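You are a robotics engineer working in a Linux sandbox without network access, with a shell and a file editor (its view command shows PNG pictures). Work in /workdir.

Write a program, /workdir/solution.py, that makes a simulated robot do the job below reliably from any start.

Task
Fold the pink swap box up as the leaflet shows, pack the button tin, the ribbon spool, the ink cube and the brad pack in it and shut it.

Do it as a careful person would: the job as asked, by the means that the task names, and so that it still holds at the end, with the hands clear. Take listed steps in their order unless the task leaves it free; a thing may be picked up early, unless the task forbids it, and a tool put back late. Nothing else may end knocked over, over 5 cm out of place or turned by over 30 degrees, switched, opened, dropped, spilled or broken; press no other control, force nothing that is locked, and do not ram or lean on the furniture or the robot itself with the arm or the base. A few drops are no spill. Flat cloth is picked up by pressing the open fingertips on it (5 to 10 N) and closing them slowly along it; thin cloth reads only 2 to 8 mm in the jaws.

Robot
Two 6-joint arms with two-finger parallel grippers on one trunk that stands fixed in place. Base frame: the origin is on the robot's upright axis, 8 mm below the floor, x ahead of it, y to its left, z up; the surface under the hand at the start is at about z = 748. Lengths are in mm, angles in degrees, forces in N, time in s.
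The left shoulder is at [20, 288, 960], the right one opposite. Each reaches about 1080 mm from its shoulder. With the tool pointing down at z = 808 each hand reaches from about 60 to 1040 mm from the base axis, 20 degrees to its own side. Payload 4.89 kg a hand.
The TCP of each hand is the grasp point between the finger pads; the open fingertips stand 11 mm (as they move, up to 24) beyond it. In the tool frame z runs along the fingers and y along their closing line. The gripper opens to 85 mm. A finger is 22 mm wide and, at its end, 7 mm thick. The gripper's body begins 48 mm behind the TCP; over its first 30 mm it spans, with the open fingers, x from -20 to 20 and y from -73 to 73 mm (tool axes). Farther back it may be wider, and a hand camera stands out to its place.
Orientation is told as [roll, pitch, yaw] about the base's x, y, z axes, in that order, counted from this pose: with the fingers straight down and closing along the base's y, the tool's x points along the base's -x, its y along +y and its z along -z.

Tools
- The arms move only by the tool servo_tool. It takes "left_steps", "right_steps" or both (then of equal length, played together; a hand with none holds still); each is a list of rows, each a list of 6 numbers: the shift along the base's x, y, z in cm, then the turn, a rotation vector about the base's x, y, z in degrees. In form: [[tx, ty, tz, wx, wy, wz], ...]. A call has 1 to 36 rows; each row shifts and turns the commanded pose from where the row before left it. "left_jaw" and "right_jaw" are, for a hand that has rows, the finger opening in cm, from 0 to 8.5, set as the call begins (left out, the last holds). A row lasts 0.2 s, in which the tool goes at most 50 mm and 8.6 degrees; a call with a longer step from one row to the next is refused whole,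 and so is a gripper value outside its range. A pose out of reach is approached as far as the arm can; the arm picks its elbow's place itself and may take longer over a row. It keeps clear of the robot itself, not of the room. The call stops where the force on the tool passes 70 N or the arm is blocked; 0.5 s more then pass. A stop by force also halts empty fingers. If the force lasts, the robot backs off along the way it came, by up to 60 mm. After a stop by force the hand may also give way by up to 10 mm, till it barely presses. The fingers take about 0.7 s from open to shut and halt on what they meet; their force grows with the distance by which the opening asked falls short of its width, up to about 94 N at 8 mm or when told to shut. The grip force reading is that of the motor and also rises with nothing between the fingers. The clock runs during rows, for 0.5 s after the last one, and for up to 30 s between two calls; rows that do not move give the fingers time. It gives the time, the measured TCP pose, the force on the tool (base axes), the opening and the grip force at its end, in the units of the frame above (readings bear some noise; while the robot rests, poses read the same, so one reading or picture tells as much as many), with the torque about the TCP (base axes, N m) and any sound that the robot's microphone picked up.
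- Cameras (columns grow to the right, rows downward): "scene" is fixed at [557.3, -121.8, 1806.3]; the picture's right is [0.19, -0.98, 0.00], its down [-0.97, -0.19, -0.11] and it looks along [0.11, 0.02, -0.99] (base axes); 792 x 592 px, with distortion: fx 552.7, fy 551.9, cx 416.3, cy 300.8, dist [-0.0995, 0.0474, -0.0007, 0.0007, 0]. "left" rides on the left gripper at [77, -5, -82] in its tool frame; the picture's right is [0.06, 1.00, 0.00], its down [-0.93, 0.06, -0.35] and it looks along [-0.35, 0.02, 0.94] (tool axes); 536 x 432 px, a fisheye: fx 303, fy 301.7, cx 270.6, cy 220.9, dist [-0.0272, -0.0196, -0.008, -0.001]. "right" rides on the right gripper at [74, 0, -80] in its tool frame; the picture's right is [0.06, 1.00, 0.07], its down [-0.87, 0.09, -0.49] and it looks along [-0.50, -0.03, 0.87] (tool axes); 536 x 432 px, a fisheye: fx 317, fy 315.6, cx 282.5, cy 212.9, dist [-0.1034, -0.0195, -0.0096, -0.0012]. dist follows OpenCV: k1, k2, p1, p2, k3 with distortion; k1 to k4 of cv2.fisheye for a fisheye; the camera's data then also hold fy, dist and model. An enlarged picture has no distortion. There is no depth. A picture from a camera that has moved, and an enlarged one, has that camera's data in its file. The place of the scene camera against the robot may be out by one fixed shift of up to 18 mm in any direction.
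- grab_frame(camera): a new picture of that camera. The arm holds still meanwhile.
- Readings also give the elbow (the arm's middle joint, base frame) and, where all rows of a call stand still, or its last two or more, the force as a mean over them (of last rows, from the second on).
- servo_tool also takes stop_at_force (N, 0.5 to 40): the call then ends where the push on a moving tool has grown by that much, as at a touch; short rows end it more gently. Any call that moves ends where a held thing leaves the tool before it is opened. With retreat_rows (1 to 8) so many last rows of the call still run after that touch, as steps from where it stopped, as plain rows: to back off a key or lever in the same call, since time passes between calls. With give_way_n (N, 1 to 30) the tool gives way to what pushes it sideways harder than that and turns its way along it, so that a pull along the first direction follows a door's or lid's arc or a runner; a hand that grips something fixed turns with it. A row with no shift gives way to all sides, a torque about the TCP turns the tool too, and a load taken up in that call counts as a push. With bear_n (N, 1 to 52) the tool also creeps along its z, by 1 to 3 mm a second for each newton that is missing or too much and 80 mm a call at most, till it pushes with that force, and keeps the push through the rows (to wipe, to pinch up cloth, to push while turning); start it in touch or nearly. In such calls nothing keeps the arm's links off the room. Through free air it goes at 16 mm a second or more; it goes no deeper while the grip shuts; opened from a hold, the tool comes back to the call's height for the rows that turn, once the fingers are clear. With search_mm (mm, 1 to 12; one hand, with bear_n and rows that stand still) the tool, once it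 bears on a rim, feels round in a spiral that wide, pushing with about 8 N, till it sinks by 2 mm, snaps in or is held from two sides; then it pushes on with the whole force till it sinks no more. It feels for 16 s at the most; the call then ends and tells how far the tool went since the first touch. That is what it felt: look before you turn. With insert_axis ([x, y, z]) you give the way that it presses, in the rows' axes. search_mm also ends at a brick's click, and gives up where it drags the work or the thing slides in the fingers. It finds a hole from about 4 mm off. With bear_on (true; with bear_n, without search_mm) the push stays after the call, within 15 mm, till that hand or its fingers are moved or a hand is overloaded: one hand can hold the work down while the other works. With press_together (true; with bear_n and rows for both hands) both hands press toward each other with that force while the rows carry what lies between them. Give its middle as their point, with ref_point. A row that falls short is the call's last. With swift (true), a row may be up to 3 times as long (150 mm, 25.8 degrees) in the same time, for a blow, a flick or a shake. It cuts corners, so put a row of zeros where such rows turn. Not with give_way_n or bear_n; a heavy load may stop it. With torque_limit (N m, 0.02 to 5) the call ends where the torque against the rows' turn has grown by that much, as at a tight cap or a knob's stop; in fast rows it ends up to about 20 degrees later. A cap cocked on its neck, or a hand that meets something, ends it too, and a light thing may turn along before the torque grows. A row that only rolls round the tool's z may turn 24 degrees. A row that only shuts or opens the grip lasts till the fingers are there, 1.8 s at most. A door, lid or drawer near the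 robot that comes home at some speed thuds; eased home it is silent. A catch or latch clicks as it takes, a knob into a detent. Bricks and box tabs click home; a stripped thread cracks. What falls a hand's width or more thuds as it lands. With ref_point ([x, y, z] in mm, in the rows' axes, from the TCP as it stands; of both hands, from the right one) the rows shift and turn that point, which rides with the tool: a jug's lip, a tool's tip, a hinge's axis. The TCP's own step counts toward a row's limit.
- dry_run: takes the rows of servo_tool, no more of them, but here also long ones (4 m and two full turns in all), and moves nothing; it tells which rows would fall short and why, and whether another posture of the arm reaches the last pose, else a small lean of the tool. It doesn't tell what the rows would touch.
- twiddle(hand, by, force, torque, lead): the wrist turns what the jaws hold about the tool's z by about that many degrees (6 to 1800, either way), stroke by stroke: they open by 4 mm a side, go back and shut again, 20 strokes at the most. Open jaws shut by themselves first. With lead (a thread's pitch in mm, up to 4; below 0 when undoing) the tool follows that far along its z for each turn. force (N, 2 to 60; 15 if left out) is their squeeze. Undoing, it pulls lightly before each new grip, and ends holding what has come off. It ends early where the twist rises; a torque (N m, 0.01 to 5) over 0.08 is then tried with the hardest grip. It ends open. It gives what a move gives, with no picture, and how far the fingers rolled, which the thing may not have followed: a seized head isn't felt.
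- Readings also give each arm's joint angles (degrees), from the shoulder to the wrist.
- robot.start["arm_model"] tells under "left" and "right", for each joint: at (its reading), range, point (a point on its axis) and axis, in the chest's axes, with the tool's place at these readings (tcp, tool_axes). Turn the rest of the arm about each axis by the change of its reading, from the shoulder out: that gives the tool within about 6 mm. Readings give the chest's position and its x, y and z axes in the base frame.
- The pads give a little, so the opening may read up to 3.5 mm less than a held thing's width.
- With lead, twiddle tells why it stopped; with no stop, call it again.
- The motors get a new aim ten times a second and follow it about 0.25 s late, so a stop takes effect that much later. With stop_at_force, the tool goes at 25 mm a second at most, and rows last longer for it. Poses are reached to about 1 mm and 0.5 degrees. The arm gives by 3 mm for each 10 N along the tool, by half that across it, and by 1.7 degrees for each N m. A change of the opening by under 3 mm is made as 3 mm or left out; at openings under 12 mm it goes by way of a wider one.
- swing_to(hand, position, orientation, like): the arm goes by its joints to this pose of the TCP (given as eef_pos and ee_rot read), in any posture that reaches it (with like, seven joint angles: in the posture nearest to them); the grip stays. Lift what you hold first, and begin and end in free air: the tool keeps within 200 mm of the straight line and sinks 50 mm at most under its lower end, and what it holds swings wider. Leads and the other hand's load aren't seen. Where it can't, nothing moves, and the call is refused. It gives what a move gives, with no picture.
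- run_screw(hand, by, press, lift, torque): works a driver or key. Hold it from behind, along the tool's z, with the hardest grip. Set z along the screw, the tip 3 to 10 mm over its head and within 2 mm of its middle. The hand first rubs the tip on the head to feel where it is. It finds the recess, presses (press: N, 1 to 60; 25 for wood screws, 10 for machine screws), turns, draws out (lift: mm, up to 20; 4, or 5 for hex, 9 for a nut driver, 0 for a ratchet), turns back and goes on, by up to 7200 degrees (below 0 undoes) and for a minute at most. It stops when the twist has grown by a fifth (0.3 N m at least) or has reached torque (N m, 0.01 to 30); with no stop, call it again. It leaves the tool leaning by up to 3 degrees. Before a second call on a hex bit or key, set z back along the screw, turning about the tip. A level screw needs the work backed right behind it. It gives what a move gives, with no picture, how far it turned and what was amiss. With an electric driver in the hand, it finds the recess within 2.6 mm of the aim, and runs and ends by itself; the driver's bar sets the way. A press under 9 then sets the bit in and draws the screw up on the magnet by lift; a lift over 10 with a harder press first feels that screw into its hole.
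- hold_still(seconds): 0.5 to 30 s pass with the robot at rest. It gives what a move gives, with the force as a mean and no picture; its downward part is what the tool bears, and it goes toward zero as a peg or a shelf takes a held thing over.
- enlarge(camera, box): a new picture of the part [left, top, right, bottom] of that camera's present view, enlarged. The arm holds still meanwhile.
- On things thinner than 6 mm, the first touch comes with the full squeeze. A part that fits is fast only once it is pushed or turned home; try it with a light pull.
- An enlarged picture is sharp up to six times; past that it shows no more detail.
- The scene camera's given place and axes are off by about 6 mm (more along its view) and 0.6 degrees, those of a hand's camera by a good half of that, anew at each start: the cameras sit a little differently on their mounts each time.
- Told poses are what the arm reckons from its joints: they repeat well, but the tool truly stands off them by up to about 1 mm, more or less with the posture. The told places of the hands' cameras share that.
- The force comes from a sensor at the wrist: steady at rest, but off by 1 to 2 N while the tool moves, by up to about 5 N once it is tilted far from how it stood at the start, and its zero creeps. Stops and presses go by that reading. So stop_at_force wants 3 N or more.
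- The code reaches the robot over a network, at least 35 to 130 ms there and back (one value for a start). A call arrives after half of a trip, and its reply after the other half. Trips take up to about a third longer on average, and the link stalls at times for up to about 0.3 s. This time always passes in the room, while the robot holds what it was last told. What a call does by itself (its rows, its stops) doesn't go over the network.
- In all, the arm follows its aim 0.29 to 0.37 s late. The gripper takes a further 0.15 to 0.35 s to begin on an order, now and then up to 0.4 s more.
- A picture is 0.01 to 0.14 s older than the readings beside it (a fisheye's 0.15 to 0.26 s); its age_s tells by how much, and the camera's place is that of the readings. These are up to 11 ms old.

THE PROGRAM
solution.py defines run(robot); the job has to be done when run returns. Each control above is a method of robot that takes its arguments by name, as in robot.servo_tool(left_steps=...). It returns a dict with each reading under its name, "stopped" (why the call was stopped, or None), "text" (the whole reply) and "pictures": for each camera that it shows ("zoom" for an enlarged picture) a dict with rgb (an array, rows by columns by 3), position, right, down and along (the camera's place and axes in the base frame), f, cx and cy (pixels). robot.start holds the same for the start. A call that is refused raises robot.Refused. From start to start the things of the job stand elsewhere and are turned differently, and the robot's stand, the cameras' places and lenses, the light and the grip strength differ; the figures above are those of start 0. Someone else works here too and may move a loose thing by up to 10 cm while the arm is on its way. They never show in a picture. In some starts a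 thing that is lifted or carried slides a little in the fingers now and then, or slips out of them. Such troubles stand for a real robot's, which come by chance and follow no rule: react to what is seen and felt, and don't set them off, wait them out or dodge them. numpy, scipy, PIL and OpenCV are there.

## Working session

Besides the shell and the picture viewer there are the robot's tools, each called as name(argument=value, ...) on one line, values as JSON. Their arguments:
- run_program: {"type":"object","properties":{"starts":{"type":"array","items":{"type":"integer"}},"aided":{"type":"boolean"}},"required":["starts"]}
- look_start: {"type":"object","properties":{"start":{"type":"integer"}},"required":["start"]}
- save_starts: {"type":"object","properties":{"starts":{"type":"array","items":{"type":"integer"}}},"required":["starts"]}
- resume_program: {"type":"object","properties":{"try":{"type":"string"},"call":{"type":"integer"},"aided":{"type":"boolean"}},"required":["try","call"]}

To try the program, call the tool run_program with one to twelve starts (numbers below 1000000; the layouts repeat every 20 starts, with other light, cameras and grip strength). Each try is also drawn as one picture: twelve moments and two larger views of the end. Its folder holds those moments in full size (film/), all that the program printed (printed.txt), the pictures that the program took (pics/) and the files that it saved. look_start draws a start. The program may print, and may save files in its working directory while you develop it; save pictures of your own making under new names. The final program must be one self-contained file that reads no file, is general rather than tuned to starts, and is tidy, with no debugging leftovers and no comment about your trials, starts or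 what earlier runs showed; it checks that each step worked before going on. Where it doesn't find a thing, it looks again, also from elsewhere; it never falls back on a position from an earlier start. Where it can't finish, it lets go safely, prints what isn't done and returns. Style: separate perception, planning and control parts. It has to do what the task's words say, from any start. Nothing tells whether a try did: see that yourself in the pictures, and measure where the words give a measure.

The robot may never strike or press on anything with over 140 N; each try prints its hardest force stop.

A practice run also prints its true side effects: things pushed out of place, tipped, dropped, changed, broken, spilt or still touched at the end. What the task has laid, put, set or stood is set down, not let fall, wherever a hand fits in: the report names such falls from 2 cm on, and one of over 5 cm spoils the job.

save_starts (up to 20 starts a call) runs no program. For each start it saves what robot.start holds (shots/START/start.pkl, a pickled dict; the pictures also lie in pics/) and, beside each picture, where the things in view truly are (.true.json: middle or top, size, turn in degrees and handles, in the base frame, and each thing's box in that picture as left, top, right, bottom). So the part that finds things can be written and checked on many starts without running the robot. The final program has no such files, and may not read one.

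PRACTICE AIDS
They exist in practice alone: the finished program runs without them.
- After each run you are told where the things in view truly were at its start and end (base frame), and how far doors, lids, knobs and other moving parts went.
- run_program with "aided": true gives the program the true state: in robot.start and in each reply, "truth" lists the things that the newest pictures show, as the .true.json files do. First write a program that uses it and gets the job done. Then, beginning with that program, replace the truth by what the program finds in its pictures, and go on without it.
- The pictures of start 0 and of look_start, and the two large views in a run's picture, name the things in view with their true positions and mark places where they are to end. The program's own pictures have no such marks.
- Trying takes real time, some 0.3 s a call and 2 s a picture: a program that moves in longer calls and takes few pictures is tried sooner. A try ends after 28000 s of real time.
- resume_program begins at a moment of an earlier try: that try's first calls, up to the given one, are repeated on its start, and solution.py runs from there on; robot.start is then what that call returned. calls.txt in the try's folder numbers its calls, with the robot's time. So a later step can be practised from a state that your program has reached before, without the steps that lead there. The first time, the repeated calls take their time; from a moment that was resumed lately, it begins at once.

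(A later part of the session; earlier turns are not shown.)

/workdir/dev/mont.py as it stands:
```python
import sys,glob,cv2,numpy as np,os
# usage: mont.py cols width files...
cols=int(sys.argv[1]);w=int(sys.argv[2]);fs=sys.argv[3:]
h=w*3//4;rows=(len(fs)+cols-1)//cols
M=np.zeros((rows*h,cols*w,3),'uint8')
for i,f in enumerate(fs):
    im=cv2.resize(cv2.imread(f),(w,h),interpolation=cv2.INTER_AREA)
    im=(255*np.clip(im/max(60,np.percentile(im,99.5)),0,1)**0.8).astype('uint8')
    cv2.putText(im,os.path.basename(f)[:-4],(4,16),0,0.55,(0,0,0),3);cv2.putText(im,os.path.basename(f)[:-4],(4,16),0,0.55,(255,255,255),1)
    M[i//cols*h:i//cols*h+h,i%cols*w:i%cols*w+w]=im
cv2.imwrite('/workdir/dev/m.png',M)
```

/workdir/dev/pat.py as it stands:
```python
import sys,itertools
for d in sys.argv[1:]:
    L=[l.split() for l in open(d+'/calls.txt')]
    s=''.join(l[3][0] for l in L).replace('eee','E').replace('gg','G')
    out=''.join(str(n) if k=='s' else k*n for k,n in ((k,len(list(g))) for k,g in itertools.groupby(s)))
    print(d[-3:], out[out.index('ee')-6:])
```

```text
truly, at the end (base frame, mm): pink swap box middle [527.0, -26.0, 750.0], turned -22.0 degrees; button tin middle [490.0, -39.0, 762.0], turned -6.0 degrees; pink swap box inside top [528.0, -25.0, 752.0], turned -22.0 degrees; ribbon spool middle [511.0, 23.0, 761.0], turned 146.0 degrees; ink cube middle [548.0, -63.0, 761.0], turned -112.0 degrees; brad pack middle [573.0, -2.0, 760.0], turned 68.0 degrees; pink swap box wall top middle [498.0, -99.0, 800.0], turned to 94.3 degrees (shut 90.0, open 0.0); pink swap box left back ear middle [498.0, 70.0, 775.0], turned to 89.5 degrees (shut 90.0, open 0.0); pink swap box left front ear middle [440.0, -76.0, 775.0], turned to 89.6 degrees (shut 90.0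, open 0.0); pink swap box front wall middle [497.0, -102.0, 775.0], turned to 89.5 degrees (shut 90.0, open 0.0); pink swap box inner wall middle [499.0, -95.0, 775.0], turned to 84.8 degrees (shut 90.0, open 0.0); pink swap box lid flap middle [501.0, -91.0, 773.0], turned to 85.0 degrees (shut 90.0, open 0.0); pink swap box left lid wing middle [450.0, 10.0, 778.0], turned to 96.1 degrees (shut 90.0, open 0.0); pink swap box left side middle [442.0, 8.0, 775.0], turned to 90.0 degrees (shut 90.0, open 0.0); pink swap box back wall middle [558.0, 51.0, 775.0], turned to 87.7 degrees (shut 90.0, open 0.0); pink swap box lid middle [530.0, -20.0, 797.0], turned to 94.7 degrees (shut 90.0, open 0.0)
truly, parts that move: pink swap box back wall turns from 90 (shut) to 0 (open) degrees: -0 at the start, -0.1 to 90.5 on the way, 87.7 at the end; pink swap box right back ear turns from 90 (shut) to 0 (open) degrees: 0 at the start, -71.3 to 151.1 on the way, 89.5 at the end; pink swap box right side turns from 90 (shut) to 0 (open) degrees: 0 at the start, 0 to 158.6 on the way, 91.4 at the end; pink swap box left back ear turns from 90 (shut) to 0 (open) degrees: 0 at the start, -76.4 to 153.7 on the way, 89.5 at the end; pink swap box lid turns from 90 (shut) to 0 (open) degrees: 0 at the start, -0.1 to 94.7 on the way, 94.7 at the end; pink swap box left side turns from 90 (shut) to 0 (open) degrees: 0 at the start, 0 to 160.2 on the way, 90 at the end; pink swap box right lid wing turns from 90 (shut) to 0 (open) degrees: 0 at the start, 0 to 162.5 on the way, 94.7 at the end; pink swap box front wall turns from 90 (shut) to 0 (open) degrees: -0 at the start, -0 to 90.5 on the way, 89.5 at the end
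The box is folded, packed and shut.

start 546: the program ran to its end; ended at 790 s after 451 calls; force stops 0; side effects: none; picture: runs/142_start546/film.png
truly, at the start (base frame, mm): pink swap box middle [611.0, -58.0, 740.0], turned -109.0 degrees; button tin middle [693.0, -408.0, 753.0], turned -71.0 degrees; pink swap box inside top [612.0, -59.0, 741.0], turned -109.0 degrees; ribbon spool middle [616.0, -286.0, 753.0], turned 48.0 degrees; ink cube middle [629.0, -364.0, 754.0], turned 37.0 degrees; brad pack middle [698.0, -310.0, 752.0], turned -52.0 degrees; pink swap box front wall middle [510.0, -23.0, 740.0], turned to -0.0 degrees (shut 90.0, open 0.0); pink swap box wall top middle [483.0, -14.0, 740.0], turned to -0.0 degrees (shut 90.0, open 0.0); pink swap box left front ear middle [547.0, 87.0, 740.0], turned to -0.0 degrees (shut 90.0, open 0.0); pink swap box left side middle [649.0, 52.0, 740.0], turned to 0.0 degrees (shut 90.0, open 0.0); pink swap box inner wall middle [457.0, -5.0, 740.0], turned to -0.0 degrees (shut 90.0, open 0.0); pink swap box right front ear middle [471.0, -133.0, 740.0], turned to -0.0 degrees (shut 90.0, open 0.0); pink swap box right side middle [573.0, -168.0, 740.0], turned to 0.0 degrees (shut 90.0, open 0.0); pink swap box back wall middle [712.0, -93.0, 740.0], turned to -0.0 degrees (shut 90.0, open 0.0); pink swap box left back ear middle [749.0, 17.0, 740.0], turned to 0.0 degrees (shut 90.0, open 0.0); supplies board middle [661.0, -344.0, 741.0], turned -104.0 degrees
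truly, at the end (base frame, mm): pink swap box middle [574.0, -36.0, 740.0], turned -47.0 degrees; button tin middle [534.0, -31.0, 750.0], turned -57.0 degrees; pink swap box inside top [575.0, -34.0, 741.0], turned -47.0 degrees; ribbon spool middle [578.0, 14.0, 751.0], turned 61.0 degrees; ink cube middle [574.0, -81.0, 751.0], turned 43.0 degrees; brad pack middle [623.0, -35.0, 750.0], turned -137.0 degrees; pink swap box wall top middle [516.0, -89.0, 790.0], turned to 91.8 degrees (shut 90.0, open 0.0); pink swap box left lid wing middle [518.0, 30.0, 768.0], turned to 94.3 degrees (shut 90.0, open 0.0); pink swap box left side middle [511.0, 31.0, 765.0], turned to 90.2 degrees (shut 90.0, open 0.0); pink swap box front wall middle [514.0, -92.0, 765.0], turned to 89.4 degrees (shut 90.0, open 0.0); pink swap box inner wall middle [519.0, -87.0, 765.0], turned to 87.4 degrees (shut 90.0, open 0.0); pink swap box lid flap middle [522.0, -84.0, 764.0], turned to 85.6 degrees (shut 90.0, open 0.0); pink swap box left back ear middle [587.0, 64.0, 764.0], turned to 89.5 degrees (shut 90.0, open 0.0); pink swap box left front ear middle [474.0, -44.0, 764.0], turned to 89.6 degrees (shut 90.0, open 0.0); pink swap box lid middle [579.0, -31.0, 787.0], turned to 94.1 degrees (shut 90.0, open 0.0); pink swap box back wall middle [634.0, 21.0, 765.0], turned to 87.6 degrees (shut 90.0, open 0.0)
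truly, parts that move: pink swap box front wall turns from 90 (shut) to 0 (open) degrees: -0 at the start, -0 to 90.5 on the way, 89.4 at the end; pink swap box wall top turns from 90 (shut) to 0 (open) degrees: -0 at the start, -0 to 98.5 on the way, 91.8 at the end; pink swap box left front ear turns from 90 (shut) to 0 (open) degrees: -0 at the start, -74.7 to 148 on the way, 89.6 at the end; pink swap box left side turns from 90 (shut) to 0 (open) degrees: 0 at the start, 0 to 159.7 on the way, 90.2 at the end; pink swap box inner wall turns from 90 (shut) to 0 (open) degrees: -0 at the start, -0 to 113.4 on the way, 87.4 at the end; pink swap box right front ear turns from 90 (shut) to 0 (open) degrees: -0 at the start, -75.4 to 150.5 on the way, 89.6 at the end; pink swap box right side turns from 90 (shut) to 0 (open) degrees: 0 at the start, 0 to 159.9 on the way, 91.3 at the end; pink swap box back wall turns from 90 (shut) to 0 (open) degrees: -0 at the start, -0.5 to 90.5 on the way, 87.6 at the end
The box is folded, packed and shut.

start 547: the program ran to its end; ended at 804 s after 439 calls; force stops 0; side effects: none; picture: runs/142_start547/film.png
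truly, at the start (base frame, mm): pink swap box middle [679.0, -21.0, 731.0], turned -33.0 degrees; button tin middle [634.0, -370.0, 745.0], turned -161.0 degrees; pink swap box inside top [680.0, -19.0, 733.0], turned -33.0 degrees; ribbon spool middle [752.0, -381.0, 745.0], turned -21.0 degrees; ink cube middle [744.0, -321.0, 745.0], turned -60.0 degrees; brad pack middle [690.0, -459.0, 745.0], turned -147.0 degrees; pink swap box left side middle [582.0, 43.0, 731.0], turned to 0.0 degrees (shut 90.0, open 0.0); pink swap box left back ear middle [640.0, 132.0, 731.0], turned to 0.0 degrees (shut 90.0, open 0.0); pink swap box back wall middle [738.0, 69.0, 731.0], turned to -0.0 degrees (shut 90.0, open 0.0); pink swap box left front ear middle [523.0, -47.0, 731.0], turned to -0.0 degrees (shut 90.0, open 0.0); pink swap box left lid wing middle [707.0, 214.0, 731.0], turned to 0.0 degrees (shut 90.0, open 0.0); pink swap box front wall middle [621.0, -110.0, 731.0], turned to -0.0 degrees (shut 90.0, open 0.0); pink swap box lid middle [794.0, 153.0, 731.0], turned to 0.0 degrees (shut 90.0, open 0.0); pink swap box wall top middle [605.0, -134.0, 731.0], turned to -0.0 degrees (shut 90.0, open 0.0); pink swap box inner wall middle [590.0, -157.0, 731.0], turned to -0.0 degrees (shut 90.0, open 0.0); pink swap box right side middle [777.0, -85.0, 731.0], turned to 0.0 degrees (shut 90.0, open 0.0)
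truly, at the end (base frame, mm): pink swap box middle [693.0, -26.0, 731.0], turned -34.0 degrees; button tin middle [652.0, -33.0, 742.0], turned -166.0 degrees; pink swap box inside top [694.0, -25.0, 733.0], turned -34.0 degrees; ribbon spool middle [688.0, 23.0, 742.0], turned -25.0 degrees; ink cube middle [704.0, -71.0, 743.0], turned -35.0 degrees; brad pack middle [742.0, -17.0, 742.0], turned -125.0 degrees; pink swap box wall top middle [648.0, -91.0, 782.0], turned to 86.8 degrees (shut 90.0, open 0.0); pink swap box left lid wing middle [626.0, 25.0, 759.0], turned to 98.2 degrees (shut 90.0, open 0.0); pink swap box left side middle [617.0, 25.0, 757.0], turned to 90.0 degrees (shut 90.0, open 0.0); pink swap box front wall middle [646.0, -94.0, 757.0], turned to 89.4 degrees (shut 90.0, open 0.0); pink swap box left front ear middle [597.0, -56.0, 757.0], turned to 89.6 degrees (shut 90.0, open 0.0); pink swap box inner wall middle [651.0, -88.0, 757.0], turned to 92.3 degrees (shut 90.0, open 0.0); pink swap box left back ear middle [685.0, 74.0, 756.0], turned to 89.5 degrees (shut 90.0, open 0.0); pink swap box lid flap middle [653.0, -84.0, 754.0], turned to 84.9 degrees (shut 90.0, open 0.0); pink swap box right front ear middle [700.0, -126.0, 757.0], turned to 89.6 degrees (shut 90.0, open 0.0); pink swap box lid middle [697.0, -21.0, 778.0], turned to 94.8 degrees (shut 90.0, open 0.0)
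truly, parts that move: pink swap box left side turns from 90 (shut) to 0 (open) degrees: 0 at the start, 0 to 159.9 on the way, 90 at the end; pink swap box left back ear turns from 90 (shut) to 0 (open) degrees: 0 at the start, -75.5 to 153.6 on the way, 89.5 at the end; pink swap box back wall turns from 90 (shut) to 0 (open) degrees: -0 at the start, -0.3 to 90.5 on the way, 87.7 at the end; pink swap box left front ear turns from 90 (shut) to 0 (open) degrees: -0 at the start, -75.5 to 146.4 on the way, 89.6 at the end; pink swap box left lid wing turns from 90 (shut) to 0 (open) degrees: 0 at the start, 0 to 168.3 on the way, 98.2 at the end; pink swap box front wall turns from 90 (shut) to 0 (open) degrees: -0 at the start, -0 to 90.5 on the way, 89.4 at the end; pink swap box lid turns from 90 (shut) to 0 (open) degrees: 0 at the start, 0 to 94.8 on the way, 94.8 at the end; pink swap box wall top turns from 90 (shut) to 0 (open) degrees: -0 at the start, -0 to 98.2 on the way, 86.8 at the end
The box is folded, packed and shut.

start 548: the program ran to its end; ended at 821 s after 463 calls; force stops 0; side effects: none; picture: runs/142_start548/film.png
truly, at the start (base frame, mm): pink swap box middle [593.0, -113.0, 751.0], turned -109.0 degrees; button tin middle [682.0, -403.0, 765.0], turned 18.0 degrees; pink swap box inside top [595.0, -114.0, 752.0], turned -109.0 degrees; ribbon spool middle [644.0, -327.0, 765.0], turned -37.0 degrees; ink cube middle [577.0, -334.0, 765.0], turned 96.0 degrees; brad pack middle [583.0, -442.0, 763.0], turned 3.0 degrees; pink swap box front wall middle [492.0, -79.0, 751.0], turned to -0.0 degrees (shut 90.0, open 0.0); pink swap box wall top middle [465.0, -69.0, 751.0], turned to -0.0 degrees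 (shut 90.0, open 0.0); pink swap box left side middle [631.0, -3.0, 751.0], turned to 0.0 degrees (shut 90.0, open 0.0); pink swap box left front ear middle [529.0, 32.0, 751.0], turned to -0.0 degrees (shut 90.0, open 0.0); pink swap box inner wall middle [439.0, -60.0, 751.0], turned to -0.0 degrees (shut 90.0, open 0.0); supplies board middle [630.0, -384.0, 752.0], turned 93.0 degrees; pink swap box right side middle [555.0, -224.0, 751.0], turned to 0.0 degrees (shut 90.0, open 0.0); pink swap box back wall middle [694.0, -148.0, 751.0], turned to -0.0 degrees (shut 90.0, open 0.0); pink swap box right front ear middle [453.0, -188.0, 751.0], turned to -0.0 degrees (shut 90.0, open 0.0); pink swap box left back ear middle [731.0, -38.0, 751.0], turned to 0.0 degrees (shut 90.0, open 0.0)
truly, at the end (base frame, mm): pink swap box middle [583.0, -97.0, 751.0], turned -47.0 degrees; button tin middle [544.0, -95.0, 762.0], turned 32.0 degrees; pink swap box inside top [585.0, -96.0, 752.0], turned -47.0 degrees; ribbon spool middle [591.0, -49.0, 762.0], turned -24.0 degrees; ink cube middle [586.0, -144.0, 762.0], turned 133.0 degrees; brad pack middle [635.0, -98.0, 761.0], turned 43.0 degrees; pink swap box wall top middle [526.0, -151.0, 801.0], turned to 91.3 degrees (shut 90.0, open 0.0); pink swap box left lid wing middle [528.0, -33.0, 778.0], turned to 95.6 degrees (shut 90.0, open 0.0); pink swap box left side middle [521.0, -31.0, 776.0], turned to 90.5 degrees (shut 90.0, open 0.0); pink swap box front wall middle [524.0, -154.0, 776.0], turned to 89.4 degrees (shut 90.0, open 0.0); pink swap box inner wall middle [529.0, -149.0, 776.0], turned to 87.8 degrees (shut 90.0, open 0.0); pink swap box lid flap middle [532.0, -146.0, 774.0], turned to 85.2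 degrees (shut 90.0, open 0.0); pink swap box left back ear middle [597.0, 2.0, 775.0], turned to 89.5 degrees (shut 90.0, open 0.0); pink swap box left front ear middle [484.0, -106.0, 775.0], turned to 89.6 degrees (shut 90.0, open 0.0); pink swap box lid middle [588.0, -93.0, 798.0], turned to 94.5 degrees (shut 90.0, open 0.0); pink swap box back wall middle [643.0, -41.0, 776.0], turned to 87.6 degrees (shut 90.0, open 0.0)
truly, parts that move: pink swap box front wall turns from 90 (shut) to 0 (open) degrees: -0 at the start, -0 to 90.6 on the way, 89.4 at the end; pink swap box wall top turns from 90 (shut) to 0 (open) degrees: -0 at the start, -0 to 93.1 on the way, 91.3 at the end; pink swap box left side turns from 90 (shut) to 0 (open) degrees: 0 at the start, 0 to 159.5 on the way, 90.5 at the end; pink swap box left front ear turns from 90 (shut) to 0 (open) degrees: -0 at the start, -74.1 to 147.2 on the way, 89.6 at the end; pink swap box inner wall turns from 90 (shut) to 0 (open) degrees: -0 at the start, -0 to 135.3 on the way, 87.8 at the end; pink swap box right side turns from 90 (shut) to 0 (open) degrees: 0 at the start, 0 to 159.8 on the way, 91.5 at the end; pink swap box back wall turns from 90 (shut) to 0 (open) degrees: -0 at the start, -1.2 to 90.5 on the way, 87.6 at the end; pink swap box right front ear turns from 90 (shut) to 0 (open) degrees: -0 at the start, -75 to 150.7 on the way, 89.6 at the end
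The box is folded, packed and shut.

start 549: the program ran to its end; ended at 827 s after 461 calls; force stops 0; side effects: none; picture: runs/142_start549/film.png
truly, at the start (base frame, mm): pink swap box middle [544.0, 93.0, 747.0], turned -70.0 degrees; button tin middle [441.0, -206.0, 761.0], turned 14.0 degrees; pink swap box inside top [546.0, 93.0, 748.0], turned -70.0 degrees; ribbon spool middle [474.0, -332.0, 761.0], turned 78.0 degrees; ink cube middle [434.0, -261.0, 761.0], turned -11.0 degrees; brad pack middle [524.0, -224.0, 760.0], turned -120.0 degrees; pink swap box right side middle [583.0, -17.0, 747.0], turned to 0.0 degrees (shut 90.0, open 0.0); supplies board middle [471.0, -258.0, 748.0], turned -120.0 degrees; pink swap box front wall middle [443.0, 57.0, 747.0], turned to -0.0 degrees (shut 90.0, open 0.0); pink swap box back wall middle [644.0, 129.0, 747.0], turned to -0.0 degrees (shut 90.0, open 0.0); pink swap box right back ear middle [683.0, 19.0, 747.0], turned to 0.0 degrees (shut 90.0, open 0.0); pink swap box right front ear middle [482.0, -53.0, 747.0], turned to -0.0 degrees (shut 90.0, open 0.0); pink swap box wall top middle [417.0, 47.0, 747.0], turned to -0.0 degrees (shut 90.0, open 0.0); pink swap box left side middle [505.0, 203.0, 747.0], turned to 0.0 degrees (shut 90.0, open 0.0); pink swap box inner wall middle [390.0, 38.0, 747.0], turned to -0.0 degrees (shut 90.0, open 0.0); pink swap box left back ear middle [605.0, 238.0, 747.0], turned to 0.0 degrees (shut 90.0, open 0.0)
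truly, at the end (base frame, mm): pink swap box middle [501.0, 54.0, 747.0], turned -70.0 degrees; button tin middle [467.0, 71.0, 758.0], turned -25.0 degrees; pink swap box inside top [503.0, 55.0, 748.0], turned -70.0 degrees; ribbon spool middle [526.0, 95.0, 758.0], turned 69.0 degrees; ink cube middle [486.0, 10.0, 758.0], turned 20.0 degrees; brad pack middle [549.0, 33.0, 757.0], turned -160.0 degrees; pink swap box wall top middle [428.0, 27.0, 796.0], turned to 92.9 degrees (shut 90.0, open 0.0); pink swap box right front ear middle [449.0, -31.0, 771.0], turned to 89.6 degrees (shut 90.0, open 0.0); pink swap box left side middle [470.0, 139.0, 772.0], turned to 91.2 degrees (shut 90.0, open 0.0); pink swap box left lid wing middle [477.0, 135.0, 774.0], turned to 96.2 degrees (shut 90.0, open 0.0); pink swap box front wall middle [425.0, 26.0, 772.0], turned to 89.5 degrees (shut 90.0, open 0.0); pink swap box inner wall middle [431.0, 28.0, 772.0], turned to 86.3 degrees (shut 90.0, open 0.0); pink swap box right side middle [532.0, -31.0, 772.0], turned to 91.5 degrees (shut 90.0, open 0.0); pink swap box right lid wing middle [535.0, -25.0, 774.0], turned to 95.8 degrees (shut 90.0, open 0.0); pink swap box lid flap middle [435.0, 30.0, 770.0], turned to 85.3 degrees (shut 90.0, open 0.0); pink swap box lid middle [508.0, 56.0, 794.0], turned to 94.4 degrees (shut 90.0, open 0.0)
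truly, parts that move: pink swap box right side turns from 90 (shut) to 0 (open) degrees: 0 at the start, 0 to 158.6 on the way, 91.5 at the end; pink swap box front wall turns from 90 (shut) to 0 (open) degrees: -0 at the start, -0 to 90.5 on the way, 89.5 at the end; pink swap box back wall turns from 90 (shut) to 0 (open) degrees: -0 at the start, -0.2 to 90.5 on the way, 87.8 at the end; pink swap box right back ear turns from 90 (shut) to 0 (open) degrees: 0 at the start, -71.2 to 150.4 on the way, 89.5 at the end; pink swap box right front ear turns from 90 (shut) to 0 (open) degrees: -0 at the start, -71.2 to 149.7 on the way, 89.6 at the end; pink swap box wall top turns from 90 (shut) to 0 (open) degrees: -0 at the start, -0 to 99.1 on the way, 92.9 at the end; pink swap box left side turns from 90 (shut) to 0 (open) degrees: 0 at the start, 0 to 160.2 on the way, 91.2 at the end; pink swap box inner wall turns from 90 (shut) to 0 (open) degrees: -0 at the start, -0 to 110.8 on the way, 86.3 at the end
The box is folded, packed and shut.
```

```bash
cd /workdir && python3 dev/pat.py runs/142_* && python3 dev/mont.py 5 380 $(for d in runs/142_*; do ls $d/pics/*_zoom.png | sort -t/ -k4 -n | tail -1; done)
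```

```text
540 E1G9h3ee10h1h1ee10h1h1ee2ee7h5E2g15G5g2g11G5g2g27G5g2g34E1g2g23G5g1E1G17h1E
541 E1G9h3ee10h1h1ee10h1h1ee2ee7h5E2g15G5g2g33G5g2g17G5g2g9G5g1E1G17h1E
542 1G10h3ee10h1h1ee10h1h1ee2ee7h5E2g17G5g2g27G5g2g27G5g2g19G5g1E1G17h1E
543 1G13h3ee10h1h1ee10h1h1ee2ee7h5E2g31G5g2g35G5g2g27G5g2g34E1g2g31G5g1E1G17h1E
544 1G12h3ee11h1h1ee10h1h1ee2ee7h5E2g35G5g2g27G5g2g27G5g2g11G5g1E1G17h1E
545 1G11h3ee10h1h1ee10h1h1ee2ee6h5E2g21G5g2g27G5g2g25G5g2g29G5g1E1G17h1E
546 1G10h3ee10h1h1ee10h1h1ee2ee6h5E2g25G5g2g11G5g2g21G5g2g21G5g1E1G17h1E
547 1G10h3ee10h1h1ee10h1h1ee2ee7h5E2g33G5g2g23G5g2g13G5g2g17G5g1E1G17h1E
548 1G11h3ee10h1h1ee10h1h1ee2ee6h5E2g39G5g2g17G5g2g9G5g2g17G5g1E1G17h1E
549 1G11h3ee10h1h1ee11h1h1ee2ee6h5E2g29G5g2g13G5g2g23G5g2g25G5g1E1G17h1E
```

View /workdir/dev/m.png

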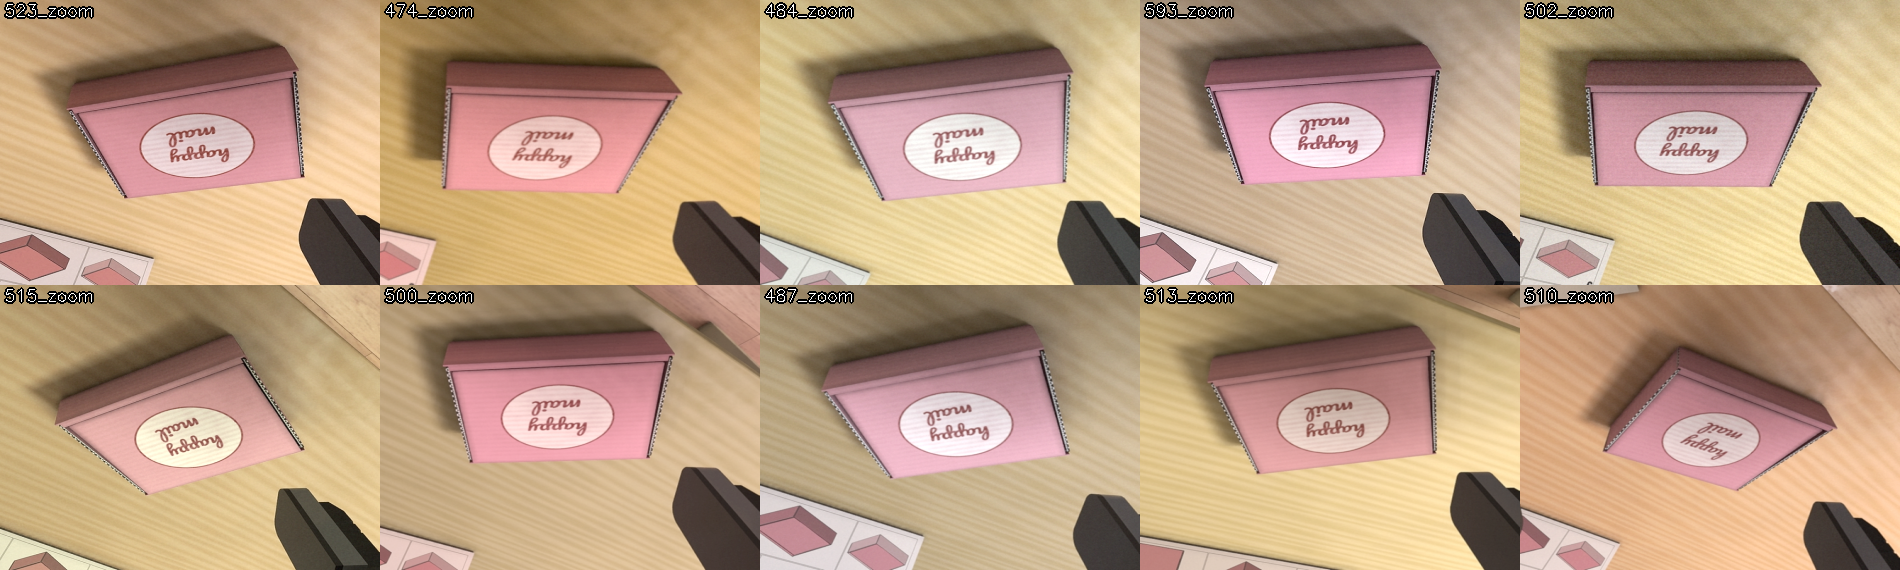

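```bash
cd /workdir && diff solution.py dev/solution_139.py && echo "identical to tested file" && python3 -m py_compile solution.py && grep -nE "open\(|truth|pickle|imwrite|\.save|np\.load|print\(|TODO|debug|start [0-9]|trial|sleep" solution.py; sed -n 1,18p solution.py; grep -nE "^# [A-Z]" solution.py; awk 'length>110' solution.py | wc -l
```

```text
identical to tested file
2545:        print("The box is folded, packed and shut.")
2548:        print(f"Stopped: {trouble}. Not done: " + "; ".join(name for name, _ in steps_left) + ".")
"""Fold the pink swap box as its leaflet shows, pack the four supplies in it and shut it.

Parts: geometry, models (box and arms), perception, planning, control, and the job itself.
Lengths are in mm, angles in degrees, forces in N. A pose is a 4 x 4 matrix in the base frame.
"""
import contextlib
import functools
import itertools
import re
from collections import namedtuple

import cv2
import numpy as np
from scipy import ndimage
from scipy.spatial import cKDTree
from scipy.spatial.transform import Rotation


32:# Geometry
118:# Model of the box
128:# In the flat blank x runs to its right side and y to the lid, from the middle of the base.
129:# A panel leaves its hinge along its bearing and ends at its length.
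238:# Model of the arms
365:# Perception: pictures
473:# Perception: the box
475:# The card's faces are pink and its cut edges grey, so the model is fitted to the lines
734:# Perception: the supplies, their board and the leaflet
736:# A tint is a chroma less that of the card in the same camera, which cancels the colour cast.
737:# Glossy tops look paler where they mirror the light, so some kinds have two tints.
904:# Planning: the fingers' routes
906:# A route maps names to legs in the order in which they run. Creases spring back by about
1322:# Planning: which hand does what, and in which posture
1688:# Control: the robot
1979:# The job
0
```

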